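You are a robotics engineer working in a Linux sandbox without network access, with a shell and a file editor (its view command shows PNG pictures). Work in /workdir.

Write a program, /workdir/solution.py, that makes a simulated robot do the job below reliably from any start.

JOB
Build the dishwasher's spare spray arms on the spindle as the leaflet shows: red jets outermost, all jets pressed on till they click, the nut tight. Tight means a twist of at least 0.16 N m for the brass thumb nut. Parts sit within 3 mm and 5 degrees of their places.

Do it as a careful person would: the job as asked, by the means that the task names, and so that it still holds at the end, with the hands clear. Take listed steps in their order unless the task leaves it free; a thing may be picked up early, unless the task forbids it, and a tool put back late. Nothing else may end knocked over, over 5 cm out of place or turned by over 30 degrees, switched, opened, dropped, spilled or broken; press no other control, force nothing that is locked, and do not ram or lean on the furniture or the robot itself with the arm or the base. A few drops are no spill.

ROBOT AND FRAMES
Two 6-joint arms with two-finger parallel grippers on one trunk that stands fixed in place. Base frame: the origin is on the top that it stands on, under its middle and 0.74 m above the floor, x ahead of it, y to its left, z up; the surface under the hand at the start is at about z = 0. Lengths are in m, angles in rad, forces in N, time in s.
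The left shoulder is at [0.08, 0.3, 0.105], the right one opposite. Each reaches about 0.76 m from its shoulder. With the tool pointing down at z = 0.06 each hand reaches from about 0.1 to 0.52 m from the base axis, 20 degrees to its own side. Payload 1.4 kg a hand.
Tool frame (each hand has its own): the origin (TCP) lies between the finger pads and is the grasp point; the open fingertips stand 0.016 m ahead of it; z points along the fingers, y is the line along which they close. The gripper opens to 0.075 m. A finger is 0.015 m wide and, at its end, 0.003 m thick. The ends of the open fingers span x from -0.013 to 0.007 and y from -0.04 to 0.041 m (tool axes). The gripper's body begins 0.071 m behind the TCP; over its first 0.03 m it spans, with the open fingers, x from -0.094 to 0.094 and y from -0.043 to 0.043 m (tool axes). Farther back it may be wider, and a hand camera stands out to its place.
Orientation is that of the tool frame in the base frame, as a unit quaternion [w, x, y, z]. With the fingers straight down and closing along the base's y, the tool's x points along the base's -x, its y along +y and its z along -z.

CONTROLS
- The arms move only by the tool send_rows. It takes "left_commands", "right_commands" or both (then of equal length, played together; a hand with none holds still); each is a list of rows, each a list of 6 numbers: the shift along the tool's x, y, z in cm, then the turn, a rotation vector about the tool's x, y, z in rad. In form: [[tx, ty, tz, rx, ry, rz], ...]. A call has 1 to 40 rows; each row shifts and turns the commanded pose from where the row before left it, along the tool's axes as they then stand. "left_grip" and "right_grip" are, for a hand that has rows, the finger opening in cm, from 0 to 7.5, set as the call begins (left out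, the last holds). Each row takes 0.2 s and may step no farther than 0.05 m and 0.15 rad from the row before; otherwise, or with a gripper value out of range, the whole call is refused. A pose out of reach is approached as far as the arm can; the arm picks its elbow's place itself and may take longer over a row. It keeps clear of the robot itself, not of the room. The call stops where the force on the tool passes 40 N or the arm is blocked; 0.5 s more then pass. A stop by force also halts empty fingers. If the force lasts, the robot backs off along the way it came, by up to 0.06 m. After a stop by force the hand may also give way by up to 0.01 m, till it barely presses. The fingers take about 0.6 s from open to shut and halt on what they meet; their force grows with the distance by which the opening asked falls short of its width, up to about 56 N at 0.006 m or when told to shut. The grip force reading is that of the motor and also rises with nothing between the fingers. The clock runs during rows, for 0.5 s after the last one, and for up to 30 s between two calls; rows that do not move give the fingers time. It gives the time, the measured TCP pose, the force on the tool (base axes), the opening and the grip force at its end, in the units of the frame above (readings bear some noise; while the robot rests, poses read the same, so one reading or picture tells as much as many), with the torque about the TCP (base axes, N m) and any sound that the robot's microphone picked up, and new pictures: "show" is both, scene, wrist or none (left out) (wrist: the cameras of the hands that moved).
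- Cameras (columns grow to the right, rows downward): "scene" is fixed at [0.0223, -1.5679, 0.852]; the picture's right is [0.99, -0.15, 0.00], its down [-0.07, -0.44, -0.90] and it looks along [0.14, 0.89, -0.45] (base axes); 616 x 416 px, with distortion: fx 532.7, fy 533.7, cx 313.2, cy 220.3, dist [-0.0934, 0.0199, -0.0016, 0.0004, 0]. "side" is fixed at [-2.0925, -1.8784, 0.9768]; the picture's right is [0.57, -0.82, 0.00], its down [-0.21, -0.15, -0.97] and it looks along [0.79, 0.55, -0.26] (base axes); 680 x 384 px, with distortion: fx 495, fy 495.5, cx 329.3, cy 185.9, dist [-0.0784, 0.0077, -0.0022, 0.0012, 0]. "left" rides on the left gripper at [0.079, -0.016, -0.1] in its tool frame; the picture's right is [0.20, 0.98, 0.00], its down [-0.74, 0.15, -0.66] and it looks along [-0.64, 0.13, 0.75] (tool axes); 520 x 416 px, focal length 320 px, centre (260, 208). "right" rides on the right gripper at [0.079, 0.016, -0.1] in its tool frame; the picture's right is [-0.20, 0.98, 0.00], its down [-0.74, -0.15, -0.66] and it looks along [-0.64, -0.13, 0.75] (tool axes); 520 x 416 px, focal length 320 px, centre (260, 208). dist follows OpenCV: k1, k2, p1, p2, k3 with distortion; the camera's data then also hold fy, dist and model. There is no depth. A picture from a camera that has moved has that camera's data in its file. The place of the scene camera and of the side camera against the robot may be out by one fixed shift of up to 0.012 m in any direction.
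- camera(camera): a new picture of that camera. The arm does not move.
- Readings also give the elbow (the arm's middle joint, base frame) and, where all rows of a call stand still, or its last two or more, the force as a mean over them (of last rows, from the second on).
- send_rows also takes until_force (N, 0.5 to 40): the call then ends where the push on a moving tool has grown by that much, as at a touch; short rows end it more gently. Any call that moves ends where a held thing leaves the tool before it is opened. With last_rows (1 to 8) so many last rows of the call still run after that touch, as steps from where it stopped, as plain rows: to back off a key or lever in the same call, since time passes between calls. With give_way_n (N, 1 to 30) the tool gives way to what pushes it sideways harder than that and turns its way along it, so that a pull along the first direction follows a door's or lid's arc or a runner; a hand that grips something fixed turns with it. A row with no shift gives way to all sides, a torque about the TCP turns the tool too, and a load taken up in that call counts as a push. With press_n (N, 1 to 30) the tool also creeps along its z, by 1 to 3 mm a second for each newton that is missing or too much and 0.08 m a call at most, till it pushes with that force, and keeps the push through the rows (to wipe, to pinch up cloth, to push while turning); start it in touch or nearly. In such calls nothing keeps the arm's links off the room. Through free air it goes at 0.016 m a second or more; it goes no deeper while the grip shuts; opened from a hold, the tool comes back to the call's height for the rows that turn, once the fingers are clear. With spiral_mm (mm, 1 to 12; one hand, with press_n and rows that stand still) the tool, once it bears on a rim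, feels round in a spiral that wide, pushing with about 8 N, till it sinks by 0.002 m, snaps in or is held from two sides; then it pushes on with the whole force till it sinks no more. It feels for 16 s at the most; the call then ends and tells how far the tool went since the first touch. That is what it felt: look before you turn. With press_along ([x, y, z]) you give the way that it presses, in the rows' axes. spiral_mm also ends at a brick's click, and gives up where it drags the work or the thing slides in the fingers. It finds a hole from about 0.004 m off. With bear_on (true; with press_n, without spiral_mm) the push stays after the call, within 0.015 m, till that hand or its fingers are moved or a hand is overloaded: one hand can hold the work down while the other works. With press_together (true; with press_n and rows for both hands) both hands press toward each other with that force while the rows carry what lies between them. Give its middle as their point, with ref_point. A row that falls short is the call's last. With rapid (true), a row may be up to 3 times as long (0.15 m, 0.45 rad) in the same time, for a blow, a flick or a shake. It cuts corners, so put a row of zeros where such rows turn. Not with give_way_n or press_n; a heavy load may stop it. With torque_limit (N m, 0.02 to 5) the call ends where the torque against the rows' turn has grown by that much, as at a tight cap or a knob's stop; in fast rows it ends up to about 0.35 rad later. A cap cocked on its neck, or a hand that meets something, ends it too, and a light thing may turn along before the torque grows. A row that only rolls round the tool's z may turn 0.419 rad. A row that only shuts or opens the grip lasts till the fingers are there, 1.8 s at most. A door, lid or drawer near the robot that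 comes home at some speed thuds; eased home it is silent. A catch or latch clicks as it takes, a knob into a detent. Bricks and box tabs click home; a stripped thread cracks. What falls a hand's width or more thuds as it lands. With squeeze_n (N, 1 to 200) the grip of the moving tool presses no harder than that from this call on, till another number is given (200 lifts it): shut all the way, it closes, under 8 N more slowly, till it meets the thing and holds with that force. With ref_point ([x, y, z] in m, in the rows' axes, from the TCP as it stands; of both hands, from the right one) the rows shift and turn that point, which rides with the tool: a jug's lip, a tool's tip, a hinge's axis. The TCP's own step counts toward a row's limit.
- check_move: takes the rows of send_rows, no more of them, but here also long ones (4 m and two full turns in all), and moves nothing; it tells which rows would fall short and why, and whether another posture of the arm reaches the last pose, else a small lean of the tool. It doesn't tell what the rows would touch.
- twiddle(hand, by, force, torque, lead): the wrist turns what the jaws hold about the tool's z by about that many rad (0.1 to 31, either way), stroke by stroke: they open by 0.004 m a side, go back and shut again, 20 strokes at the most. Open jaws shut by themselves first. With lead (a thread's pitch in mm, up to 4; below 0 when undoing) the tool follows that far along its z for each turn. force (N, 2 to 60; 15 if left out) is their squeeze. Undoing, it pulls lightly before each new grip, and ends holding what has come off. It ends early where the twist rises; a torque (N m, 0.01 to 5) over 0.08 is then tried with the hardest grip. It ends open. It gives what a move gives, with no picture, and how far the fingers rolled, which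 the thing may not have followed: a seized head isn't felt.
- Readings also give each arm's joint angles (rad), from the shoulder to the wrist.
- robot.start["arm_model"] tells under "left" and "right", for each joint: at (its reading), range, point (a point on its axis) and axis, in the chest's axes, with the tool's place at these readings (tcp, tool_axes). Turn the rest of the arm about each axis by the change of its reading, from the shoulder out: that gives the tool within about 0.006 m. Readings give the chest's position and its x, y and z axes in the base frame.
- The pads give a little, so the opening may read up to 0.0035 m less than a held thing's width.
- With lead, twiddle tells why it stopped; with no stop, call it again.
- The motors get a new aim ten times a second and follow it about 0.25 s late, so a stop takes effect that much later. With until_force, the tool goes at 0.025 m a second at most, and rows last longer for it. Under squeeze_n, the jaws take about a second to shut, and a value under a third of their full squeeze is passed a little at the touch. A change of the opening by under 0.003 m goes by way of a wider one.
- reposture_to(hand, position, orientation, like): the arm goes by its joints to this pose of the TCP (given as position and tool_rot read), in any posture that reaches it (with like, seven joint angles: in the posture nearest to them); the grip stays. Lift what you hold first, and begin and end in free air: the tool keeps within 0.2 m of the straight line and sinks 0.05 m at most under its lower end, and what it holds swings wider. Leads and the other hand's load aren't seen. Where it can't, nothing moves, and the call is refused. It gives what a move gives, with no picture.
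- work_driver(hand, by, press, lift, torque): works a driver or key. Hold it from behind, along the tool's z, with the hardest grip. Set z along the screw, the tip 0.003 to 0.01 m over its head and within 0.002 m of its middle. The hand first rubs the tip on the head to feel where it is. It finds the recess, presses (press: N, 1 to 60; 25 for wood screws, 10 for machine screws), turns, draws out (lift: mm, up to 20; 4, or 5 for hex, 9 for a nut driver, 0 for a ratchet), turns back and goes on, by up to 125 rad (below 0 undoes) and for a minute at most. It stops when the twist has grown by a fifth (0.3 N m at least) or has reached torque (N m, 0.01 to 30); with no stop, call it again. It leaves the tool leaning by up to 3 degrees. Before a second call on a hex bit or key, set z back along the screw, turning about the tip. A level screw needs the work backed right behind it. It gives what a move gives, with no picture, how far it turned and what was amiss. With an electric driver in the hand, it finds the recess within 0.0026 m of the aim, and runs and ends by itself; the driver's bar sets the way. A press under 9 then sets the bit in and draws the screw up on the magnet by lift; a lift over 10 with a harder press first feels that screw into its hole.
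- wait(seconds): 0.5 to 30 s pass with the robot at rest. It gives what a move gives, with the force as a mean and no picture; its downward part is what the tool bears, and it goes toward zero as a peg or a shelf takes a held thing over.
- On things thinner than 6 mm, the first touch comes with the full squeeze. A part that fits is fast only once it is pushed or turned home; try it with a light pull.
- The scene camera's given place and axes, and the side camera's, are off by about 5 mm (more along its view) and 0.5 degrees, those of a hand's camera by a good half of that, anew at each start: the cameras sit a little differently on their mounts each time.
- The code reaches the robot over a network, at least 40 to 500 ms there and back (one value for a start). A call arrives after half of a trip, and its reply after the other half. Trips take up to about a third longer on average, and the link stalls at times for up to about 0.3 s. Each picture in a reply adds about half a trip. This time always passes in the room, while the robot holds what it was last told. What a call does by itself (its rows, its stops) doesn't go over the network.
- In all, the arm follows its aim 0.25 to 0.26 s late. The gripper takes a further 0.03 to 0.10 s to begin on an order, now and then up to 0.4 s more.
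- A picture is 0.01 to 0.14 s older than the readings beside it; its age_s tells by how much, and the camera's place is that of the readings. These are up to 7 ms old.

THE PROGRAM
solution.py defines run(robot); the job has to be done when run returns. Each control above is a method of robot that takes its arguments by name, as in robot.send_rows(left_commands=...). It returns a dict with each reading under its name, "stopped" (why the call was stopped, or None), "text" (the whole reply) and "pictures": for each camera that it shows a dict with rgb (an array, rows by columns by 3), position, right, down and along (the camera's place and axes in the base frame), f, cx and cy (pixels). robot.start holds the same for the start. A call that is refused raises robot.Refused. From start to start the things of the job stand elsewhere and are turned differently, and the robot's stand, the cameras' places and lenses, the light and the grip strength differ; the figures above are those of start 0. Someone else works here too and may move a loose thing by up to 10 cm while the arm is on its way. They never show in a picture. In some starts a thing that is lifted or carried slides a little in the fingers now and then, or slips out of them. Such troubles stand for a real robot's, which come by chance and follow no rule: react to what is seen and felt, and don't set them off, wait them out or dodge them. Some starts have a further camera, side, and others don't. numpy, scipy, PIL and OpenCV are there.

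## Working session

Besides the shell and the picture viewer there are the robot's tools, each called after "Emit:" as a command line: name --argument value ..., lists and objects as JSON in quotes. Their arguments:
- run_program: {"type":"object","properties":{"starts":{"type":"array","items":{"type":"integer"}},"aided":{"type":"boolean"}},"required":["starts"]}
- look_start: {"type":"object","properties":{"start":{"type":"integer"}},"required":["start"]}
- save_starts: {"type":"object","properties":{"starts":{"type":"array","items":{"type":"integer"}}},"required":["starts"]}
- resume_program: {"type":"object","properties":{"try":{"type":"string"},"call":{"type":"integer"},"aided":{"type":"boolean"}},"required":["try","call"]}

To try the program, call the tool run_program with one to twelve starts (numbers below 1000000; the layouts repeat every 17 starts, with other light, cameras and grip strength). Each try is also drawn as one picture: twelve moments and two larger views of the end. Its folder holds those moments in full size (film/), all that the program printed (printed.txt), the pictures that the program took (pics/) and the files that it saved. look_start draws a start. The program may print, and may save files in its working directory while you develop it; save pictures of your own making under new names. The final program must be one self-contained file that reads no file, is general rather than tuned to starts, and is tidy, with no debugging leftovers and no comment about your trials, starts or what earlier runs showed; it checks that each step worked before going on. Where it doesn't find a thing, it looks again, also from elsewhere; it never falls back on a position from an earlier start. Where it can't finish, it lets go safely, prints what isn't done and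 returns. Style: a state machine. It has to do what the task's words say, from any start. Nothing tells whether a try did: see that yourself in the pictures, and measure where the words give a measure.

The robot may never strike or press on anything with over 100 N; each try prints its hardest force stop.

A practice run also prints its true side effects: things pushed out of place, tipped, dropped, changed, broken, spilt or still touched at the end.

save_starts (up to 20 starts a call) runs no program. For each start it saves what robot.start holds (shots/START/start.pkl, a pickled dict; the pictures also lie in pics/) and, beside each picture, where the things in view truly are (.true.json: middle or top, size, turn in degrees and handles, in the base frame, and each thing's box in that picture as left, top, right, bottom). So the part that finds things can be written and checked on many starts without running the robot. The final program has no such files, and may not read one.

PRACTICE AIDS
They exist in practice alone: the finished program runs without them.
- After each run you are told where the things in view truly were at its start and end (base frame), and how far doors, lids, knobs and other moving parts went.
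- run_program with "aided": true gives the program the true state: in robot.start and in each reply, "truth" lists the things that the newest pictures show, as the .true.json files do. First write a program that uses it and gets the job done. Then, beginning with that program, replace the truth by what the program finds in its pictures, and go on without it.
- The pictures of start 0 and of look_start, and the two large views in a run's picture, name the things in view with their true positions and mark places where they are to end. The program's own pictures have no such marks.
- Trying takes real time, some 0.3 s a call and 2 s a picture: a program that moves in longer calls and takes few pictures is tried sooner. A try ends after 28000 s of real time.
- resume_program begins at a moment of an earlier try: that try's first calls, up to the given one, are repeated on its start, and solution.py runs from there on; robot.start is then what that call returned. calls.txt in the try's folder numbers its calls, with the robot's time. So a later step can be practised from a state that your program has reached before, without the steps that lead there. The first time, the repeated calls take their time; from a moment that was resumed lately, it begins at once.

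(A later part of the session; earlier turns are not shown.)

```bash
cd /workdir && cat src/b_hand.py && cat src/c_parts.py
```

```text
# ---------------------------------------------------------------------------- the hands

FRICTION = np.array([9, 24, 18, 14, 10, 10]) * 1e-3    # how far a joint trails its command
SHAKE = FRICTION * [1, 1, -1, 1, 1, 1]                 # frees all joints, hardly moves the TCP
PLAY = np.array([3.1, 0.5, 0.2, 0.4, 1.2, 1.6]) * 1e-3  # of the gears, to each side
FLEX = np.array([0, 26, 5, 48, 130, 0]) * 1e-3         # bending for each metre of the hand's lever
HAND_MIDDLE = np.array([-0.044, 0.0, -0.1])
OPEN = 0.075

# What a hand's calibration holds, with the spread expected of it: offsets of the joint
# readings, shift and turn of the camera on its mount, shift and turn of the arm's base.
ERROR_SPREAD = np.r_[np.radians([0.3, 0.8, 0.8, 3, 1.3, 2.5]), [0.004] * 3, np.radians([0.35] * 3),
                     [0.02, 0.005, 0.008], np.radians([0.5, 1, 0.3])]


# A finger's outline in the tool frame: x, z and thickness. It flares out toward -x.
FINGER = np.array([(7, -55, 24), (7, -15, 7), (5, 16, 3), (-4, 16, 3), (-33, -15, 7),
                   (-50, -33, 15), (-100, -50, 22), (-100, -62, 24)]) * 1e-3
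FINGERTIPS = np.array([[0.004, -0.0399, 0.0165], [0.004, 0.0399, 0.0165]])    # as pictured, when open


def gripper_pieces(opening):
    """Corners of the two fingers and of the palm, in the tool frame."""
    x, z, thickness = FINGER.T
    fingers = [np.vstack([np.c_[x, side * (opening / 2 + 0 * x), z], np.c_[x, side * (opening / 2 + thickness), z]])
               for side in (-1, 1)]
    return fingers + [np.array(list(product((-0.1, 0.0), (-0.06, 0.06), (-0.062, -0.08))))]


class Halted(Exception):
    """A move did not run to its end."""


@dataclass(eq=False)
class Shot:
    """A wrist picture, with the state of the arm that took it."""
    hand: "Hand"
    rgb: np.ndarray
    joints: np.ndarray
    opening: float
    focal: float
    centre: np.ndarray
    place: np.ndarray = None
    axes: np.ndarray = None
    tones: np.ndarray = None
    clear: np.ndarray = None

    def locate(self):
        """Works out where the camera was, by the hand's present calibration."""
        self.place, self.axes = self.hand.camera(self.joints)
        return self

    def prepare(self):
        """Makes the log picture, in which contrast is the same in light and shade, and masks the gripper."""
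        self.locate()
        self.tones = np.log(cv2.GaussianBlur(self.rgb.astype(np.float32), (0, 0), 0.6) + 10)
        self.clear = np.ones(self.rgb.shape[:2], np.float32)
        position, axes = self.hand.pose(self.joints)
        for piece in gripper_pieces(self.opening):
            self.hide(piece @ axes.T + position)
        return self

    def forget(self):
        self.tones = self.clear = None

    def hide(self, points):
        """Masks the convex thing that has these corners."""
        points = points[(points - self.place) @ self.axes[:, 2] > 0.02]
        if len(points) > 2:
            cv2.fillConvexPoly(self.clear, cv2.convexHull(self.project(points).round().astype(np.int32)), 0)

    def project(self, points):
        local = (points - self.place) @ self.axes
        return local[..., :2] / np.maximum(local[..., 2:], 1e-3) * self.focal + self.centre

    def ray(self, pixels):
        flat = (pixels - self.centre) / self.focal
        return np.concatenate([flat, np.ones_like(flat[..., :1])], -1) @ self.axes.T

    def at_height(self, pixels, z):
        ray = self.ray(pixels)
        return self.place + ray * (z - self.place[2]) / np.minimum(ray[..., 2:], -1e-3)

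    def shift_onto(self, pixel, point, loose=(0.0, 0.0, 0.0)):
        """The least shift that brings a point onto a pixel's ray; `loose` is a way that it goes more easily."""
        ray, weights = self.ray(pixel), np.linalg.inv(np.eye(3) + np.outer(loose, loose))
        return self.place + ray * (ray @ weights @ (point - self.place)) / (ray @ weights @ ray) - point

    def scale(self, point):
        """Pixels to the metre at this point."""
        return self.focal / np.maximum((point - self.place) @ self.axes[:, 2], 1e-3)

    def steepness(self, point):
        """Sine of the angle at which the camera looks down on this point."""
        return unit(self.place - point)[..., 2]

    def sees(self, pixels):
        return sample(self.clear, pixels) > 0.99

    def shows(self, points):
        """Which points are in plain view: unmasked, near, and seen from well above."""
        return self.sees(self.project(points)) & (self.steepness(points) > 0.58) & \
            (np.linalg.norm(points - self.place, axis=-1) < 0.42) & ((points - self.place) @ self.axes[:, 2] > 0.05)


def sample(picture, pixels):
    """The picture's values at these pixels; zero outside it."""
    grid = np.float32(pixels).reshape(-1, pixels.shape[-2] if pixels.ndim > 1 else 1, 2)
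    values = cv2.remap(picture, np.clip(grid, -9, 9999), None, cv2.INTER_LINEAR)
    return values.reshape(pixels.shape[:-1] + picture.shape[2:])


class Hand:
    """One arm with its gripper and camera. Poses here are true ones, not read ones."""

    def __init__(self, robot, side):
        start = robot.start
        self.robot, self.side = robot, side
        self.chain = Chain(start["arm_model"][side], np.array(start["chest position"]))
        self.error = np.zeros(len(ERROR_SPREAD))
        self.sag = np.zeros(6)
        self.heard = []
        self.troublesome = []        # postures that the arm could not be brought to
        self.read(start)
        self.resync()
        picture = start["pictures"][side]
        position, axes = self.command
        self.mount = axes.T @ (picture["position"] - position), axes.T @ self.picture_axes(picture)

    @staticmethod
    def picture_axes(picture):
        columns = np.array([picture["right"], picture["down"], picture["along"]]).T
        return Rotation.from_matrix(columns).as_matrix()

    def read(self, reply):
        key = self.side + "_"
        w, x, y, z = reply[key + "tool_rot"]
        self.reading = np.array(reply[key + "position"]), Rotation.from_quat([x, y, z, w]).as_matrix()
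        self.angles = list(reply[key + "joint angles"])
        self.joints = self.chain.inverse(*self.reading, np.array(self.angles)[self.chain.used])[0]
        self.opening = reply[key + "width"]
        self.twist = reply[key + "wrist_torque"][2]
        if reply.get("heard"):
            self.heard.append(str(reply["heard"]))

    def resync(self):
        """After a stop the robot takes the measured pose for the commanded one."""
        self.command = self.reading
        self.ordered = self.aim = self.joints

    def check(self, reply):
        """Reads a move's reply, and raises Halted if the move was cut short."""
        self.read(reply)
        if reply["stopped"] or "commanded pose is now" in reply["text"] or any("reach" in key for key in reply):
            self.abandon_move()
            raise Halted(reply["stopped"] or "a pose was out of reach")

    def abandon_move(self):
        self.troublesome.append(self.aim)
        self.resync()

    def anchor(self):
        """Rows are relative; this absolute move makes sure of the commanded pose."""
        position, axes = self.command
        x, y, z, w = Rotation.from_matrix(axes).as_quat().tolist()
        with suppress(self.robot.Refused):
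            self.check(self.robot.reposture_to(hand=self.side, position=position.tolist(), orientation=[w, x, y, z],
                                               like=self.angles))

    def pose(self, joints, error=None):
        error = self.error if error is None else error
        position, axes = self.chain.forward(joints + error[:6])
        turn, base = rotation(error[15:18]), self.chain.shoulder
        return (position - base) @ turn.T + base + error[12:15], turn @ axes

    def camera(self, joints, error=None):
        error = self.error if error is None else error
        position, axes = self.pose(joints, error)
        place, turn = self.camera_in_tool(error)
        return position + axes @ place, axes @ turn

    def camera_in_tool(self, error=None):
        error = self.error if error is None else error
        return self.mount[0] + error[6:9], self.mount[1] @ rotation(error[9:12])

    def bending(self, joints):
        """How far the hand's weight turns the links away from their readings."""
        _, axes, columns = self.chain.forward(joints, True)
        lever = columns[..., 2, :] + np.cross(columns[..., 3:, :], (axes @ HAND_MIDDLE)[..., None], axis=-2)[..., 2, :]
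        return -FLEX * lever

    def links(self, joints):
        """Where the links stand: bent, and behind the motors by the gears' play."""
        return joints + self.bending(joints) - PLAY * np.tanh((self.ordered - joints) / 0.005)

    def now(self):
        return self.pose(self.links(self.joints))

    def planned(self, joints):
        return self.pose(joints + self.bending(joints))

    def solve(self, position, axes, seed=None):
        """Joint readings for true poses, and how far each is from a joint's limit."""
        turn, base = rotation(self.error[15:18]), self.chain.shoulder
        joints, reached = self.chain.inverse((position - self.error[12:15] - base) @ turn + base,
                                             turn.T @ axes, seed)
        joints = joints - self.error[:6]
        joints = joints - self.bending(joints)
        room = np.minimum(joints - self.chain.low, self.chain.high - joints).min(-1)
        return joints, np.where(reached, room, -1.0)

    def steps(self, orders):
        """Joint angles that lead through these, each no more than a row from the one before."""
        path = np.vstack([self.ordered, np.clip(orders, self.chain.low + 0.004, self.chain.high - 0.004)])
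        positions, axes = self.chain.forward(path)
        turns = rotation_vector(axes[:-1].swapaxes(1, 2) @ axes[1:])
        counts = np.maximum(np.linalg.norm(np.diff(positions, axis=0), axis=1) / 0.042,
                            np.linalg.norm(turns, axis=1) / 0.135)
        return np.concatenate([np.linspace(a, b, int(n) + 2)[1:] for a, b, n in zip(path, path[1:], counts)])

    def rows(self, steps):
        """Rows for these steps, and the pose they end at. The robot rounds rows, so each makes up for the last."""
        (position, axes), rows = self.command, []
        for next_position, next_axes in zip(*self.chain.forward(steps)):
            shift, turn = (100 * (next_position - position) @ axes).round(2), rotation_vector(axes.T @ next_axes).round(3)
            position, axes = position + axes @ shift / 100, axes @ rotation(turn)
            rows.append([*shift.tolist(), *turn.tolist()])
        return rows, (position, axes)

    def send(self, orders, opening=None, **options):
        steps = self.steps(orders)
        if opening is not None:
            options[self.side + "_grip"] = float(100 * np.clip(opening, 0, OPEN))
        for batch in np.split(steps, range(40, len(steps), 40)):
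            options[self.side + "_commands"], end = self.rows(batch)
            self.check(self.robot.send_rows(**options))
            self.ordered, self.command = batch[-1], end

    def follow(self, path, rest=0, **options):
        """Goes through joint waypoints, with the command ahead by each joint's friction."""
        steps = np.diff(np.vstack([self.aim, path]), axis=0)
        orders = path + self.sag + 0.8 * FRICTION * np.tanh(steps / 0.004)
        self.aim = path[-1]
        self.send(np.vstack([orders] + [orders[-1]] * rest), **options)

    def line(self, position, axes, spacing):
        """Joint waypoints of the straight way from where the hand is aimed to this pose."""
        start, start_axes = self.planned(self.aim)
        turn = rotation_vector(axes @ start_axes.T)
        count = int(max(np.linalg.norm(position - start) / spacing, np.linalg.norm(turn) / 0.1)) + 1
        shares = np.linspace(0, 1, count + 1)[1:, None]
        path, room = self.solve(start + shares * (position - start), rotation(shares * turn) @ start_axes, self.aim)
        if room.min() < -0.02:
            raise Halted("a pose is out of reach")
        return path

    def glide(self, path, calming=0, opening=None):
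        """Goes through joint waypoints with a slight shake, so that friction holds no joint back."""
        strength = np.r_[np.full(len(path), 1.3), np.linspace(1.6, 0.6, calming), 0, 0]
        path = np.vstack([path] + [path[-1]] * (calming + 2))
        self.aim = path[-1]
        self.send(path + self.sag + (strength * (-1) ** np.arange(len(path)))[:, None] * SHAKE, opening)

    def settle(self, position, axes, sideways=0.001, upright=0.0015, tries=3, spacing=0.005):
        """Goes straight to a pose and works off what is left of the error. Gives that rest."""
        for _ in range(tries):
            self.glide(self.line(position, axes, spacing), calming=12)
            miss = self.now()[0] - position
            behind = self.aim + self.bending(self.joints) - self.links(self.joints)
            self.sag = np.clip(self.sag + 0.7 * behind, -0.025, 0.025)
            if np.linalg.norm(miss[:2]) < sideways and abs(miss[2]) < upright:
                break
        return miss

    def grip(self, opening):
        self.send(np.tile(self.ordered, (6 if opening == 0 else 4, 1)), opening=opening, squeeze_n=200)

    def hears(self, sound):
        return any(sound in text for text in self.heard)

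    def shot(self):
        picture = self.robot.camera(camera=self.side)["pictures"][self.side]
        axes = self.picture_axes(picture) @ self.mount[1].T
        joints = self.chain.inverse(picture["position"] - axes @ self.mount[0], axes, self.joints)[0]
        centre = np.array([picture["cx"], picture["cy"]]) - 0.5
        return Shot(self, np.asarray(picture["rgb"]), self.links(joints), self.opening, picture["f"], centre).locate()


# ---------------------------------------------------------------------------- the kit

@dataclass(frozen=True)
class Kind:
    """A kind of part: a round body with a hole, and for the two arms a bar with nipples."""
    name: str
    radius: float
    height: float
    hole: float
    count: int = 1
    seat: float = 0.0            # height of its foot once it is built in
    grip: float = 0.003          # how far above its foot the fingers end
    half_length: float = 0.0
    half_width: float = 0.0
    half_top: float = 0.0        # the bar's sides are rounded; its flat top is this wide
    nipples: tuple = ()
    nipple_radius: float = 0.0
    shades: tuple = (0, 256)     # how bright a grey part's top may look
    fallen: "Kind" = None        # if this stands for a part that has fallen over: that part's kind

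    @property
    def is_arm(self):
        return self.half_length > 0

    @property
    def is_jet(self):
        return self.count > 1

    @property
    def sections(self):
        """Its round body as cylinders: the radius, and the heights of both ends above its foot."""
        if self.is_jet:
            return (self.radius, 0.0005, 0.007), (0.92 * self.radius, 0.007, 0.011), (0.55 * self.radius, 0.0146, 0.015)
        if self is NUT:
            return (0.0094, 0.0, 0.005), (self.radius, 0.005, self.height)
        return ((self.radius, 0.0, self.height),)


MAT = 0.003
NIPPLE = 0.008                   # how far a nipple stands up from its bar
SPINDLE = Kind("spindle", 0.045, 0.006, 0.0175, shades=(25, 125))
SHOULDER, SPINDLE_TIP = 0.099, 0.111          # between them is the thread
SPINDLE_SECTIONS = ((0.045, 0.003, 0.009), (0.0175, 0.009, 0.029), (0.0067, 0.029, SHOULDER), (0.004, SHOULDER, SPINDLE_TIP))
RING = Kind("slide ring", 0.0171, 0.009, 0.007, seat=0.029, grip=0.0015, shades=(120, 256))
WIDE = Kind("wide wash arm", 0.0219, 0.026, 0.007, seat=0.038, grip=0.008, half_length=0.149, half_width=0.014,
            half_top=0.012, nipples=(-0.131, -0.093, -0.055, 0.055, 0.093, 0.131), nipple_radius=0.004, shades=(60, 200))
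BLUE = Kind("blue wash jet", 0.009, 0.015, 0.002, count=4, grip=0.0045)
RED = Kind("red drive jet", 0.009, 0.015, 0.002, count=2, grip=0.0045)
BUSH = Kind("spacer bush", 0.0127, 0.016, 0.008, seat=0.064, shades=(10, 105))
THIN = Kind("thin rinse arm", 0.0158, 0.020, 0.007, seat=0.080, grip=0.004, half_length=0.13, half_width=0.008,
            half_top=0.0075, nipples=(-0.112, -0.061, 0.061, 0.112), nipple_radius=0.0026, shades=(60, 200))
YELLOW = Kind("yellow rinse jet", 0.007, 0.015, 0.0016, count=4, grip=0.0045)
NUT = Kind("brass thumb nut", 0.0157, 0.015, 0.004, seat=0.100, grip=0.005)
PARTS = (RING, WIDE, BLUE, RED, BUSH, THIN, YELLOW, NUT)
# After a fall, a small part may lie on its side (its yaw is then where its top points) or upside down.
ON_SIDE = {kind: Kind(kind.name + " on its side", kind.radius, 2 * kind.radius, 0.0, half_width=kind.height / 2,
                      grip=max(kind.radius - 0.006, 0.002), fallen=kind) for kind in PARTS if not kind.is_arm}
UPTURNED = {kind: Kind("upturned " + kind.name, kind.radius, kind.height, 0.0, grip=0.002, fallen=kind)
            for kind in (BLUE, RED, YELLOW, NUT)}
WANTED_YAW = {WIDE: np.pi / 2, THIN: 0.0}
JET_PLACES = {BLUE: [(WIDE, d) for d in WIDE.nipples[1:-1]],
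              RED: [(WIDE, WIDE.nipples[0]), (WIDE, WIDE.nipples[-1])],
              YELLOW: [(THIN, d) for d in THIN.nipples]}
NUT_PITCH, NUT_CATCHES = 0.00125, 0.1065      # the height of its foot when the thread takes it
```

```bash
cd /workdir && cat src/d_vision.py
```

```text
# ---------------------------------------------------------------------------- finding things in a picture

def colour_masks(rgb):
    red, green, blue = np.moveaxis(rgb.astype(np.float32) + 4, -1, 0)
    return {BLUE: (blue > 1.25 * green) & (blue > 1.7 * red),
            RED: (red > 1.6 * green) & (red > 1.5 * blue),
            YELLOW: (green > 1.6 * blue) & (red > 0.95 * green) & (red < 1.6 * green)}


def is_mat(rgb):
    red, green, blue = np.moveaxis(rgb.astype(np.float32) + 4, -1, 0)
    return (green > 1.12 * red) & (green * green > 1.25 * red * blue) & (green > 0.95 * blue)


def circle(centre, radius, axis=UP, count=32):
    """Points on a circle, and its tangents there."""
    first = unit(np.cross(axis, [0.0, 1.0, 0.0] if abs(axis[1]) < 0.9 else [1.0, 0.0, 0.0]))
    angles = np.linspace(0, 2 * np.pi, count, endpoint=False)[:, None]
    outward = np.cos(angles) * first + np.sin(angles) * np.cross(axis, first)
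    return centre + radius * outward, np.cross(axis, outward)


def find_dot(shot, point, radius, reach):
    """The darkest dot of this radius within `reach` of a point: its pixel and its contrast."""
    pixel, scale = shot.project(point), shot.scale(point)
    blur = max(0.7, 0.62 * radius * scale * np.sqrt(shot.steepness(point)))
    half = int(reach * scale + 5 * blur + 3)
    if not shot.sees(pixel):
        return pixel, 0.0
    patch = cv2.getRectSubPix(shot.tones.max(2), (2 * half + 1,) * 2, tuple(pixel.tolist()))
    contrast = cv2.GaussianBlur(patch, (0, 0), 1.8 * blur) - cv2.GaussianBlur(patch, (0, 0), blur)
    rows, columns = np.mgrid[-half:half + 1, -half:half + 1]
    peaks = (contrast == cv2.dilate(contrast, None)) & (np.hypot(rows, columns) <= reach * scale + 1)
    if not peaks.any():
        return pixel, 0.0
    row, column = np.unravel_index(np.where(peaks, contrast, -9).argmax(), contrast.shape)
    fine = [0.5 * (a - c) / min(a + c - 2 * b, -1e-9)
            for a, b, c in (contrast[row, column - 1:column + 2], contrast[row - 1:row + 2, column])]
    return pixel + [column - half, row - half] + fine, float(contrast[row, column])


def find_nipple(shot, arm, top):
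    """The pixel of a nipple's top, a dark bore in a bright dome on a dark post; None if it isn't seen."""
    toward = shot.place - top
    rim = arm.nipple_radius * level(np.arctan2(toward[1], toward[0]) + np.array([-0.7, 0, 0.7]))
    probes = np.array([top + 0.1 * rim, top + 0.75 * rim - 0.0007 * UP, top + rim - 0.0045 * UP])
    steps = np.linspace(-0.004, 0.004, 41) * shot.scale(top)
    shifts = np.stack(np.meshgrid(steps, steps), -1).reshape(-1, 2)
    pixels = shot.project(probes)[:, :, None] + shifts
    grey = cv2.GaussianBlur(shot.tones.mean(2), (0, 0), 0.0003 * shot.scale(top))
    bore, dome, post = sample(grey, pixels).mean(1)
    score = np.sqrt(np.maximum(dome - bore, 0) * np.maximum(dome - post, 0)) * shot.sees(pixels[0, 1])
    return shot.project(top) + shifts[score.argmax()] if score.max() > 0.55 else None


def blobs(shot):
    """Patches in a jet's colour and of about its size: kind, middle if it lies on the bench, pixels."""
    height, width = shot.rgb.shape[:2]
    for kind, mask in colour_masks(shot.rgb).items():
        mask = cv2.morphologyEx(mask.astype(np.uint8), cv2.MORPH_CLOSE, np.ones((3, 3)))
        for outline in cv2.findContours(mask, cv2.RETR_EXTERNAL, cv2.CHAIN_APPROX_NONE)[0]:
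            if len(outline) < 20:
                continue
            hull = cv2.convexHull(outline)
            moments, pixels = cv2.moments(hull), outline[:, 0].astype(float)
            if moments["m00"] < 40 or pixels.min() < 1 or (pixels.max(0) > [width - 2, height - 2]).any():
                continue
            middle = shot.at_height(np.array([moments["m10"], moments["m01"]]) / moments["m00"], 0.009)
            rims = [circle(middle + dz * UP, r * kind.radius, count=16)[0]
                    for r, dz in ((1, -0.007), (1, 0.005), (0.5, 0.008))]
            expected = cv2.contourArea(cv2.convexHull(np.float32(shot.project(np.vstack(rims)))))
            if shot.steepness(middle) > 0.4 and 0.6 < moments["m00"] / expected < 1.4 \
                    and cv2.contourArea(outline) > 0.75 * moments["m00"]:
                yield kind, middle, pixels


def find_jets(shot):
    """Upright jets, by their colour and the dark orifice on top."""
    for kind, middle, _ in blobs(shot):
        pixel, contrast = find_dot(shot, middle + 0.008 * UP, kind.hole, 0.004)
        if contrast > 0.04:
            yield kind, pixel


def outline(shot, foot, sections, hole=0.0, axis=UP):
    """The visible edges of a stack of cylinders (radius, from, to): points and tangents."""
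    across = unit(np.cross(axis, shot.place - foot))
    edges = [circle(foot + sections[-1][2] * axis, hole, axis, 24)] if hole else []
    for radius, low, high in sections:
        count = int(np.clip(radius * 2400, 16, 64))
        edges += [circle(foot + level_ * axis, radius, axis, count) for level_ in (low, high)]
        for side, level_ in product((-1, 1), np.arange(low + 0.002, high - 0.001, 0.003)):
            edges.append(([foot + level_ * axis + side * radius * across], [axis]))
    points, tangents = (np.concatenate(part) for part in zip(*edges))
    toward = points[:, None] - foot + unit(shot.place - points)[:, None] * np.geomspace(0.001, 0.13, 24)[:, None]
    along = toward @ axis
    out = np.linalg.norm(toward - along[..., None] * axis, axis=-1)
    hidden = np.any([(out < radius - 2e-4) & (along > low) & (along < high) for radius, low, high in sections], (0, 2))
    return points[~hidden], tangents[~hidden]


def trace(shot, points, tangents, anchor, reach, depth=0.06):
    """Shifts model edges onto the picture's edges, by up to `reach` across the line of sight and
    a share `depth` along it. Gives the anchor's new place and the share of the edges found."""
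    pixels = shot.project(points)
    visible = shot.sees(pixels)
    if visible.mean() < 0.4:
        return anchor, 0.0
    points, tangents, pixels = points[visible], tangents[visible], pixels[visible]
    normals = unit(shot.project(points + 1e-4 * tangents) - pixels)[:, ::-1] * [1, -1]
    scale = shot.scale(anchor)
    moves = np.array([shot.axes[:, 0] / scale, shot.axes[:, 1] / scale, (anchor - shot.place) * depth / 3])
    gains = np.stack([((shot.project(points + move) - pixels) * normals).sum(1) for move in moves], 1)
    span = int(np.ceil(reach * scale))
    width = int(1.5 * span + 3 * np.abs(gains[:, 2]).max()) + 3
    offsets = np.arange(-width, width + 0.1, 0.5)
    lines = pixels[:, None] + offsets[:, None] * normals[:, None]
    slope = np.linalg.norm(sample(shot.tones, lines + normals[:, None]) - sample(shot.tones, lines - normals[:, None]), axis=2)
    slope *= sample(cv2.erode(shot.clear, None, borderValue=0), lines)
    before, after = np.roll(slope, 1, 1), np.roll(slope, -1, 1)
    strength = ((slope >= before) & (slope > after)) * slope ** 2 / (slope ** 2 + 0.09 ** 2)
    places = offsets + 0.25 * (before - after) / np.minimum(before + after - 2 * slope, -1e-6)
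    votes = cv2.GaussianBlur(strength, (9, 1), 1.6)
    steps = np.arange(-span, span + 1)
    trials = np.stack(np.meshgrid(steps, steps, np.arange(-3, 4)), -1).reshape(-1, 3)
    index = np.rint(2 * (trials @ gains.T + width)).astype(int).clip(0, len(offsets) - 1)
    shift = trials[votes[np.arange(len(points)), index].sum(1).argmax()].astype(float)
    for _ in range(4):
        miss = places - (gains @ shift)[:, None]
        weight = strength * np.exp(-0.5 * (miss / max(0.9, 0.0006 * scale)) ** 2)
        miss, weight = (np.take_along_axis(a, weight.argmax(1)[:, None], 1)[:, 0] for a in (miss, weight))
        shift += np.linalg.solve(gains.T * weight @ gains + 0.05 * np.eye(3), gains.T @ (weight * miss))
    return anchor + shift @ moves, float(weight.mean())


def trace_part(shot, kind, top, reach, axis=UP, depth=0.06):
    """Fits a round part near where the middle of its top is thought to be."""
    if kind is SPINDLE:
        edges = outline(shot, top - 0.009 * UP, SPINDLE_SECTIONS[:2])
    else:
        edges = outline(shot, top - kind.height * axis, kind.sections, kind.hole, axis)
    return trace(shot, *edges, top, reach, depth)


def top_colour(shot, kind, top):
    pixels = shot.project(circle(top, (kind.radius + kind.hole) / 2)[0])
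    colours = sample(shot.rgb, pixels[shot.sees(pixels)]).astype(float)
    middle = np.median(colours, 0)
    return middle, np.percentile(np.abs(colours - middle).max(1), 75) / (middle.mean() + 20)


def circle_kernels(radius):
    """Kernels that sum, round a circle, how well the edges run along it."""
    size = int(radius + 3)
    rows, columns = np.mgrid[-size:size + 1, -size:size + 1].astype(np.float32)
    ring = np.exp(-0.5 * ((np.hypot(rows, columns) - radius) / 0.7) ** 2)
    angle = 2 * np.arctan2(rows, columns)
    return ring * np.cos(angle) / ring.sum(), ring * np.sin(angle) / ring.sum()


def round_candidates(shot, kinds, cell=0.0015, half=0.36, z=0.018):
    """Places where a view from above shows a part's two concentric circles."""
    ticks = np.arange(-half, half, cell)
    grid = np.stack(np.broadcast_arrays(shot.place[0] + ticks, shot.place[1] + ticks[:, None], z), -1)
    pixels = shot.project(grid)
    valid = (shot.sees(pixels) & (shot.steepness(grid) > 0.45)).astype(np.uint8)
    left, top, width, height = cv2.boundingRect(valid)
    if min(width, height) < 30:
        return
    grid, pixels, valid = (a[top:top + height, left:left + width] for a in (grid, pixels, valid))
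    above = sample(shot.tones, pixels)
    dx, dy = cv2.Sobel(above, -1, 1, 0) / 4, cv2.Sobel(above, -1, 0, 1) / 4
    xx, yy, xy = ((a * b) @ np.ones(3, np.float32) for a, b in ((dx, dx), (dy, dy), (dx, dy)))
    gain = cv2.erode(valid, None) / (xx + yy + np.float32(0.12 ** 2))
    field_ = (xx - yy) * gain, 2 * xy * gain

    def roundness(radius):
        return sum(cv2.filter2D(f, -1, k) for f, k in zip(field_, circle_kernels(radius / cell)))

    for kind in kinds:
        top_z = kind.height + MAT
        zoom = (shot.place[2] - z) / (shot.place[2] - top_z)
        score = roundness(kind.radius * zoom)
        if kind is not SPINDLE:
            score = np.sqrt(np.maximum(score, 0) * np.maximum(roundness(kind.hole * zoom), 0))
        rows, columns = np.nonzero((score == cv2.dilate(score, np.ones((15, 15)))) & (score > 0.3))
        for i in np.argsort(-score[rows, columns])[:3]:
            yield kind, shot.at_height(pixels[rows[i], columns[i]], top_z), score[rows[i], columns[i]]


def colour_fits(shot, kind, top, evenness):
    """Whether the top of what lies here has this part's colour."""
    if shot.sees(shot.project(circle(top, (kind.radius + kind.hole) / 2)[0])).mean() < 0.4:
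        return False
    colour, spread = top_colour(shot, kind, top)
    red, green, blue = colour + 4
    if kind is NUT:
        return spread < 1.6 * evenness and 0.95 < red / green < 1.6 and blue < 0.92 * green
    darkest, brightest = kind.shades
    grey = colour.min() + 12 > 0.75 * colour.max()
    return grey and darkest < colour.mean() < brightest and spread < evenness * (2.5 if kind is SPINDLE else 1)


def bar_yaw(shot, kind, top, yaws):
    """Which of these turns about its hub puts an arm's long edges on the picture's, and how well."""
    distances = np.arange(kind.radius + 0.008, kind.half_length, 0.005)
    along, across = level(yaws)[:, None], level(yaws + np.pi / 2)[:, None]
    middle = top - NIPPLE * UP + along * np.r_[-distances, distances][:, None]
    near = np.sign(((shot.place - middle) * across).sum(-1, keepdims=True)) * kind.half_top * across
    strengths, visible = [], True
    for edge in (middle + near, middle - near, middle + near - (kind.height - NIPPLE) * UP):
        pixels = shot.project(edge)
        normals = unit(shot.project(edge + 1e-4 * along) - pixels)[..., ::-1] * [1, -1]
        spacing = np.maximum(1.0, 0.0007 * shot.scale(edge))[..., None]
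        tones = np.stack([sample(shot.tones, pixels + i * spacing * normals) for i in range(-2, 3)])
        slope = np.linalg.norm(tones[2:] - tones[:-2], axis=-1)
        slope = 0.7 * slope.max(0) + 0.3 * slope[1]
        strengths.append(slope ** 2 / (slope ** 2 + 0.15 ** 2))
        visible = visible & shot.sees(pixels + 3 * normals) & shot.sees(pixels - 3 * normals) & (shot.steepness(edge) > 0.3)
    first, second, third = (np.sum(a * visible, 1) / (visible.sum(1) + 5) for a in strengths)
    score = np.sqrt(second * (np.maximum(first, third) + first + third) / 3)
    best = score.argmax()
    offsets = wrap(yaws - yaws[best], np.pi)
    weight = np.maximum(score - 0.85 * score[best], 1e-9) * (np.abs(offsets) < 0.07)
    return yaws[best] + weight @ offsets / weight.sum(), float(score[best])


def find_fingertips(shots):
    """Pixels of the two open fingertips, in what stays the same over one hand's pictures."""
    place, axes = shots[0].hand.mount
    local = (FINGERTIPS - place) @ axes
    tips = []
    for column, row in (local[:, :2] / local[:, 2:] * shots[0].focal + shots[0].centre - [32, 28]).astype(int):
        steady = np.percentile([s.rgb[row:row + 64, column:column + 64].mean(2) for s in shots], 70, axis=0)
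        steady = cv2.resize(np.float32(steady), None, fx=4, fy=4, interpolation=cv2.INTER_CUBIC)
        dark = np.uint8(steady < (np.percentile(steady, 4) + np.percentile(steady[:128], 30)) / 2)
        count, labels, stats, _ = cv2.connectedComponentsWithStats(cv2.morphologyEx(dark, cv2.MORPH_OPEN, np.ones((5, 5))))
        if count < 2:
            return None
        finger = 1 + stats[1:, cv2.CC_STAT_AREA].argmax()
        top = stats[finger, cv2.CC_STAT_TOP]
        rows, columns = np.nonzero(labels[top:top + 12] == finger)
        tips.append([column + (columns.mean() + 0.5) / 4 - 0.5, row + (top + rows.mean() + 0.5) / 4 - 0.5])
    return np.array(tips)


def find_round(shot, kind, top, expected=False):
    """A round part or an arm's hub near this place: its pixel, the fit's quality and its yaw.
    Of an expected part a good outline is proof enough, whatever shadows fall on it."""
    if not expected and not colour_fits(shot, kind, top, 0.3):
        return None
    fitted, quality = trace_part(shot, kind, top, 0.003)
    sure = expected and quality > 0.66
    if not sure and (quality < (0.52 if kind is SPINDLE else 0.57) or not colour_fits(shot, kind, fitted, 0.14)):
        return None
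    pixel, yaw = shot.project(fitted), 0.0
    if kind.is_arm or kind is RING:
        yaw, bar = bar_yaw(shot, kind if kind.is_arm else THIN, shot.at_height(pixel, top[2]), np.radians(np.arange(180)))
        if (bar > (0.33 if sure and kind.is_arm else 0.47)) != kind.is_arm:
            return None
    return pixel, quality, yaw
```

```bash
cd /workdir && cat src/e_bench.py
```

```text
# ---------------------------------------------------------------------------- the map of the bench

# The work place, measured from the spindle: the leaflet on its easel, the wall, and the
# stretch of bench between the neighbouring kits.
LEAFLET_FOOT, LEAFLET_HALF_WIDTH, LEAFLET_HEIGHT, LEAFLET_LEAN = 0.149, 0.213, 0.27, np.radians(29)
WALL = 0.355
OWN_STRETCH = (-0.535, 0.385)
# Their room, as blocks that are open to the back: front, right, left, height and lean of the front.
NEIGHBOURS = ((-0.18, 0.395, 9, 0.07, 0), (-0.14, 0.57, 9, 0.14, 0), (0.149, 0.51, 9, 0.27, LEAFLET_LEAN),
              (-0.3, -9, -0.56, 0.12, 0), (0.06, -9, -0.58, 0.27, LEAFLET_LEAN))
BENCH_GRID = np.array(list(product(np.arange(-0.36, 0.34, 0.02), np.arange(-0.52, 0.38, 0.02), [0.015])))
MAT_GRID = np.stack(np.meshgrid(np.arange(-125, 126), np.arange(-225, 226), 0, indexing="ij"), -1)[:, :, 0] * 0.002
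PIXELS = 320                     # about the focal length: turns bearings into pixels


@dataclass(eq=False)
class Sighting:
    """The middle of a thing's top (or a point `lift` above it) in one picture."""
    kind: Kind
    hand: Hand
    joints: np.ndarray
    bearing: np.ndarray
    quality: float
    yaw: float = 0.0
    lift: float = 0.0

    @classmethod
    def of(cls, shot, kind, pixel, quality, yaw=0.0, lift=0.0):
        return cls(kind, shot.hand, shot.joints, (pixel - shot.centre) / shot.focal, quality, yaw, lift)

    def at_height(self, z):
        place, axes = self.hand.camera(self.joints)
        ray = axes @ [*self.bearing, 1]
        return place + ray * (z - place[2]) / min(ray[2], -1e-3)


@dataclass(eq=False)
class Thing:
    """A loose part, or the spindle."""
    kind: Kind
    top: np.ndarray
    yaw: float = 0.0
    sightings: list = field(default_factory=list)
    misses: int = 0

    @property
    def foot(self):
        return self.top - self.kind.height * UP

    @property
    def present(self):
        return self.misses < min(2, len(self.sightings))

    @property
    def score(self):
        return sum(sighting.quality for sighting in self.sightings)

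    def seen_in(self, joints):
        return any(sighting.joints is joints for sighting in self.sightings)

    def shows_at(self, shot, pixel):
        return np.linalg.norm(shot.at_height(pixel, self.top[2]) - self.top) < 0.004

    def corners(self):
        return part_corners(self.kind, self.foot, rotation(self.yaw * UP))

    def gap(self, other):
        return np.linalg.norm(self.corners()[:, None] - other.corners(), axis=-1).min()

    def overlaps(self, other):
        least = 0.025 if self.kind is other.kind else 0.7 * (self.kind.radius + other.kind.radius)
        return np.linalg.norm((self.top - other.top)[:2]) < least


def part_corners(kind, foot, axes):
    """Points on a part's outside; `axes` has its bar's direction first and its axis last."""
    rim = kind.radius * level(np.linspace(0, 2 * np.pi, 12, endpoint=False))
    points = [rim, rim + kind.height * UP]
    if kind.is_arm:
        length = np.linspace(-kind.half_length, kind.half_length, 25)
        points.append(list(product(length, (-kind.half_width, kind.half_width), (0, kind.height))))
    return foot + np.concatenate(points) @ axes.T


class Bench:
    """Where everything is. Each picture also refines the calibration of the hand that took it."""

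    def __init__(self, hands):
        self.hands = hands
        self.things = []
        self.fingertips = {}
        self.spindle = None
        self.mat = None
        self.stack = []          # the kinds that are on the spindle, from the lowest
        self.proud = 0.0         # how far the nut still stands above its seat
        self.yaws = {}           # of the arms on the spindle
        self.jets = {}           # (arm, nipple): the kind of jet that is on it
        self.arms_seen = []      # the arms on the spindle that the last picture showed
        self.unseen = np.ones(len(BENCH_GRID))

    # -- what is known

    def axis(self, z):
        return np.array([*self.spindle.top[:2], z])

    def stack_sections(self):
        """The parts on the spindle as cylinders: radius, from, to."""
        feet = [kind.seat + self.proud * (kind is NUT) for kind in self.stack]
        return [(kind.radius, foot, foot + kind.height) for kind, foot in zip(self.stack, feet)]

    def nipple(self, arm, distance, yaw=None):
        """The top of a nipple of an arm on the spindle."""
        return self.axis(arm.seat + arm.height) + distance * level(self.yaws[arm] if yaw is None else yaw)

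    def loose(self, kind=None):
        """The loose parts, the surest first. Of two that overlap, only the surer one counts."""
        kept = []
        for thing in sorted((t for t in self.things if t.present), key=lambda t: (t.misses, -t.score)):
            if not any(thing.overlaps(other) for other in kept):
                kept.append(thing)
        return [t for t in kept if t.kind is not SPINDLE and kind in (None, t.kind)]

    def strike_off(self, thing):
        """A thing is gone from its place, and so are any doubles of it."""
        for other in self.things:
            if other.overlaps(thing) and other is not self.spindle:
                other.misses = np.inf

    def missing(self, kind):
        """How many of this kind are still to be built in."""
        return kind.count - (self.stack + list(self.jets.values())).count(kind)

    def astray(self, arm):
        """The turn that would bring an arm on the spindle to the leaflet's direction."""
        return wrap(WANTED_YAW[arm] - self.yaws[arm], np.pi)

    def foreseen(self, kind):
        """The bench as it should be when this kind's turn has come."""
        later = copy(self)
        earlier = PARTS[:PARTS.index(kind)]
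        later.things = [thing for thing in self.things if thing.kind not in earlier]
        later.stack = [k for k in earlier if not k.is_jet]
        later.yaws = {k: self.yaws[k] + self.astray(k) if k in self.yaws else WANTED_YAW[k] for k in earlier if k.is_arm}
        later.jets = {**self.jets, **{place: k for k in earlier if k.is_jet for place in JET_PLACES[k]}}
        return later

    def inside_mat(self, point):
        """How far this point lies within the mat, and the way across the nearest edge."""
        gaps = np.r_[point[:2] - self.mat[0], self.mat[1] - point[:2]]
        return gaps.min(), gaps.argmin() * np.pi / 2

    def leans(self, thing):
        """Whether a small part stands aslant, half on the mat's edge."""
        return not thing.kind.is_arm and -thing.kind.radius - 0.001 < self.inside_mat(thing.top)[0] < 0.0015

    def support(self, thing):
        """The height that a thing's foot should have where it lies, and the doubt of that."""
        if thing.kind is SPINDLE:
            return MAT, 0.0002
        if self.mat is None:
            return 0.002, 0.002
        if thing.kind.is_arm:
            ends = [self.inside_mat(thing.top + side * thing.kind.half_length * level(thing.yaw))[0] for side in (-1, 0, 1)]
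            lies_on, lies_off = ends[1] > 0.004, max(ends) < -0.02
        else:
            inside = self.inside_mat(thing.top)[0]
            lies_on, lies_off = inside > 0.003, inside < -thing.kind.radius - 0.003
        return (MAT, 0.0003) if lies_on else (0.0, 0.0003) if lies_off else (0.002, 0.0012)

    # -- taking in pictures

    def detect(self, shot, held=None, expected=None):
        """All sightings in one picture. It is left masked by what hides the bench."""
        shot.prepare()
        if held is not None:
            shot.hide(held)
        kinds, found, jets = [RING, WIDE, BUSH, THIN, NUT], [], list(find_jets(shot))
        if self.spindle is None:
            kinds.append(SPINDLE)
        else:
            found += self.sight_spindle(shot)
            self.track_arms(shot)
            self.hide_spindle(shot, 0.0)
            self.hide_arms_and_leaflet(shot)
            kinds = [kind for kind in kinds if kind not in self.stack]
        seeds = [(t.kind, t.top) for t in self.things if t.present and t.kind in kinds and shot.sees(shot.project(t.top))]
        for kind, top, _ in round_candidates(shot, kinds):
            if not any(k is kind and np.linalg.norm(shot.project(top) - shot.project(t)) < 3 for k, t in seeds):
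                seeds.append((kind, top))
        fits = [(kind, find_round(shot, kind, top, expected is not None and top is expected.top)) for kind, top in seeds]
        taken = []
        for kind, (pixel, quality, yaw) in sorted(((k, f) for k, f in fits if f), key=lambda fit: -fit[1][1]):
            if all(np.linalg.norm(pixel - other) > 10 for other in taken):
                taken.append(pixel)
                found.append(Sighting.of(shot, kind, pixel, quality, yaw))
        return found + [Sighting.of(shot, kind, pixel, 0.8) for kind, pixel in jets
                        if shot.sees(pixel) or expected is not None and expected.shows_at(shot, pixel)]

    def sight_spindle(self, shot):
        """The spindle, by its base or by the uppermost part on it."""
        sections = [*SPINDLE_SECTIONS[:2], *self.stack_sections()]
        points, tangents = outline(shot, self.axis(0), sections + [(0.0067, sections[-1][2], SHOULDER)])
        low, high = (0.0, 0.03) if not self.stack else (sections[-1][1] + 0.004, sections[-1][2] + 1e-4)
        chosen = (points[:, 2] > low) & (points[:, 2] < high)
        anchor = self.axis(0.012 if not self.stack else high)
        fitted, quality = trace(shot, points[chosen], tangents[chosen], anchor, 0.004, 0.02)
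        if quality < 0.55 or shot.steepness(anchor) < 0.4:
            return []
        return [Sighting.of(shot, SPINDLE, shot.project(fitted), quality, lift=anchor[2] - self.spindle.top[2])]

    def track_arms(self, shot):
        """The arms turn freely on the spindle, so every picture of them tells their yaw anew."""
        self.arms_seen = []
        for arm, yaw in reversed(self.yaws.items()):
            top = self.axis(arm.seat + arm.height)
            self.hide_spindle(shot, arm.seat + 0.001)
            for span in (10, 90):
                found, score = bar_yaw(shot, arm, top, yaw + np.radians(np.arange(-span, span, span / 90 + 0.2)))
                change = abs(found - yaw)
                apart = all(abs(wrap(found - other, np.pi)) > 0.3 for k, other in self.yaws.items() if k is not arm)
                plain = score > min(0.44 + 1.2 * change, 0.6) and (span == 10 or apart)
                if change < np.radians(span - 1) and (plain or score > 0.44 and self.jets_seen(shot, arm, found) > 1):
                    self.yaws[arm] = found
                    self.arms_seen.append(arm)
                    break

    def jets_seen(self, shot, arm, yaw):
        """How many of an arm's jets show their colour where this yaw has them."""
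        rings = [(kind, shot.project(circle(self.nipple(arm, distance, yaw), 0.6 * kind.radius)[0]))
                 for (owner, distance), kind in self.jets.items() if owner is arm]
        return sum(colour_masks(sample(shot.rgb, pixels))[kind].mean() > 0.7 for kind, pixels in rings)

    def hide_spindle(self, shot, above):
        """Masks the spindle and the hubs on it, from this height up."""
        for radius, low, high in [*SPINDLE_SECTIONS[1:], *self.stack_sections()]:
            if high > above:
                shot.hide(np.vstack([circle(self.axis(z), radius + 0.001, count=12)[0] for z in (max(low, above), high)]))

    def hide_arms_and_leaflet(self, shot):
        across, up = np.meshgrid(np.linspace(-1, 1, 9) * LEAFLET_HALF_WIDTH, np.linspace(0, LEAFLET_HEIGHT, 9))
        shot.hide(self.axis(0) + np.stack([LEAFLET_FOOT + up * np.tan(LEAFLET_LEAN), across, up], -1).reshape(-1, 3))
        for arm, yaw in self.yaws.items():
            corners = product(np.linspace(-1, 1, 13) * arm.half_length, np.array([-1, 1]) * (arm.half_top + 0.005),
                              (arm.seat, arm.seat + arm.height + 0.008))
            shot.hide(self.axis(0) + np.array(list(corners)) @ rotation(yaw * UP).T)

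    def note(self, sighting, gate):
        """Books a sighting with the nearest thing of its kind, or as a new thing."""
        if sighting.kind is SPINDLE and self.spindle is not None:
            self.spindle.sightings.append(sighting)
            return
        top = sighting.at_height(sighting.kind.height + 0.002)
        if self.spindle is not None:
            x, y, _ = top - self.spindle.top
            if x > WALL or not OWN_STRETCH[0] < y < OWN_STRETCH[1]:
                return
        near = [(np.linalg.norm(sighting.at_height(t.top[2]) - t.top), t) for t in self.things
                if t.kind is sighting.kind and t.misses < np.inf and not t.seen_in(sighting.joints)]
        distance, thing = min(near, key=lambda pair: pair[0], default=(np.inf, None))
        if distance > gate:
            thing = Thing(sighting.kind, top)
            self.things.append(thing)
        thing.sightings.append(sighting)
        thing.misses = 0
        thing.top[:2] += (sighting.at_height(thing.top[2]) - thing.top)[:2] / len(thing.sightings)
        yaws = np.array([s.yaw for s in thing.sightings[-9:]])
        thing.yaw = yaws[::-1][np.abs(wrap(yaws[::-1, None] - yaws, np.pi)).sum(1).argmin()]

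    def observe(self, shot, held=None, expected=None):
        """Books what a picture shows, and what it should have shown but doesn't."""
        for sighting in self.detect(shot, held, expected):
            top = sighting.at_height(0.015)
            self.note(sighting, 0.003 + 0.009 * np.linalg.norm(top - shot.place) / max(shot.steepness(top), 0.3))
        for thing in self.loose():
            if shot.shows(circle(thing.top, thing.kind.radius + 0.01)[0]).all() and not thing.seen_in(shot.joints):
                thing.misses += 1
        self.unseen[shot.shows(self.axis(0) + BENCH_GRID)] *= 0.2

    def survey(self, shots):
        """Builds the map from the first pictures. True if they show the spindle."""
        for hand in self.hands:
            self.fingertips[hand] = find_fingertips([s for s in shots if s.hand is hand])
            if self.fingertips[hand] is not None:
                self.fingertips[hand] = (self.fingertips[hand] - shots[0].centre) / shots[0].focal
        self.things, sightings = [], []
        for shot in shots:
            sightings += self.detect(shot)
            shot.forget()
        for gate, with_jets in ((0.09, False), (0.04, False), (0.02, True), (0.012, True), (0.008, True)):
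            self.things = []
            for sighting in sorted(sightings, key=lambda s: -s.quality):
                if with_jets or not sighting.kind.is_jet:
                    self.note(sighting, gate)
            self.adjust(5, looseness=gate / 0.006)
        self.spindle = max((t for t in self.things if t.kind is SPINDLE), key=lambda t: t.score, default=None)
        if self.spindle is None or len(self.spindle.sightings) < 3:
            self.spindle = None
            return False
        self.things, self.spindle.sightings = [self.spindle], []
        votes = 0
        for shot in shots:
            self.observe(shot)
            votes = votes + self.mat_votes(shot)
            shot.forget()
        self.fit_mat(votes)
        self.adjust(4)
        return True

    def mat_votes(self, shot):
        points = self.axis(MAT) + MAT_GRID
        pixels = shot.project(points)
        return (shot.sees(pixels) & (shot.steepness(points) > 0.6)) * np.where(is_mat(sample(shot.rgb, pixels)), 3, -1)

    def fit_mat(self, votes):
        """The mat's edges: going out from the spindle, where the votes for its colour end."""
        edges = []
        for profile in (votes[:, 75:-75].sum(1), votes[75:-75].sum(0)):
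            middle = len(profile) // 2
            edges.append([-np.cumsum(profile[middle::-1]).argmax() - 0.5, np.cumsum(profile[middle:]).argmax() + 0.5])
        self.mat = self.spindle.top[:2] + 0.002 * np.array(edges).T

    # -- least squares over all sightings

    def hand_misfit(self, hand, error, joints, points, bearings):
        """How badly a calibration explains a hand's sightings (in pixels), its fingertips and its first pose."""
        place, axes = hand.camera(joints, error)
        local = np.einsum("ni,nij->nj", points - place, axes)
        misfit = PIXELS * (local[:, :2] / local[:, 2:] - bearings)
        home = hand.chain.home
        priors = [error / ERROR_SPREAD, (hand.pose(home + hand.bending(home), error)[0] - hand.chain.tcp) / 0.003]
        if self.fingertips.get(hand) is not None:
            mount, turn = hand.camera_in_tool(error)
            tips = (FINGERTIPS - mount) @ turn
            priors.append(2 * PIXELS * (tips[:, :2] / tips[:, 2:] - self.fingertips[hand]).ravel())
        slopes = PIXELS * (axes[:, :, :2].swapaxes(1, 2) - local[:, :2, None] / local[:, 2:, None] * axes[:, None, :, 2])
        return misfit, np.concatenate(priors), slopes / local[:, 2:, None]

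    def adjust(self, rounds, looseness=1.0):
        """Fits both hands' calibrations and all things' places to all sightings."""
        things, size = [t for t in self.things if t.sightings], len(ERROR_SPREAD)
        first = size * len(self.hands)
        for _ in range(rounds):
            normal, right = np.diag(np.r_[np.zeros(first), np.full(3 * len(things), 100.0)]), np.zeros(first + 3 * len(things))
            for i, thing in enumerate(things):
                height, doubt = self.support(thing)
                normal[first + 3 * i + 2, first + 3 * i + 2] += doubt ** -2
                right[first + 3 * i + 2] += (height - thing.foot[2]) * doubt ** -2
            for h, hand in enumerate(self.hands):
                own = [(i, s) for i, thing in enumerate(things) for s in thing.sightings if s.hand is hand]
                data = (np.reshape([s.joints for _, s in own], (-1, 6)),
                        np.reshape([things[i].top + s.lift * UP for i, s in own], (-1, 3)),
                        np.reshape([s.bearing for _, s in own], (-1, 2)))
                misfit, priors, slopes = self.hand_misfit(hand, hand.error, *data)
                spread = looseness * np.array([0.6 if s.kind.is_jet else 1.0 for _, s in own])[:, None]
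                weight = 1 / np.sqrt(spread ** 2 + 0.3 * (misfit ** 2).sum(1, keepdims=True))
                values = np.r_[(misfit * weight).ravel(), priors]
                matrix = np.zeros((len(values), len(right)))
                for j, nudge in enumerate(1e-6 * np.eye(size)):
                    other, other_priors, _ = self.hand_misfit(hand, hand.error + nudge, *data)
                    matrix[:, size * h + j] = 1e6 * (np.r_[(other * weight).ravel(), other_priors] - values)
                for n, (i, _) in enumerate(own):
                    matrix[2 * n:2 * n + 2, first + 3 * i:first + 3 * i + 3] = slopes[n] * weight[n]
                normal += matrix.T @ matrix
                right -= matrix.T @ values
            step = np.linalg.solve(normal, right)
            for h, hand in enumerate(self.hands):
                hand.error = hand.error + step[size * h:size * (h + 1)]
            for thing, shift in zip(things, step[first:].reshape(-1, 3)):
                thing.top = thing.top + shift
```

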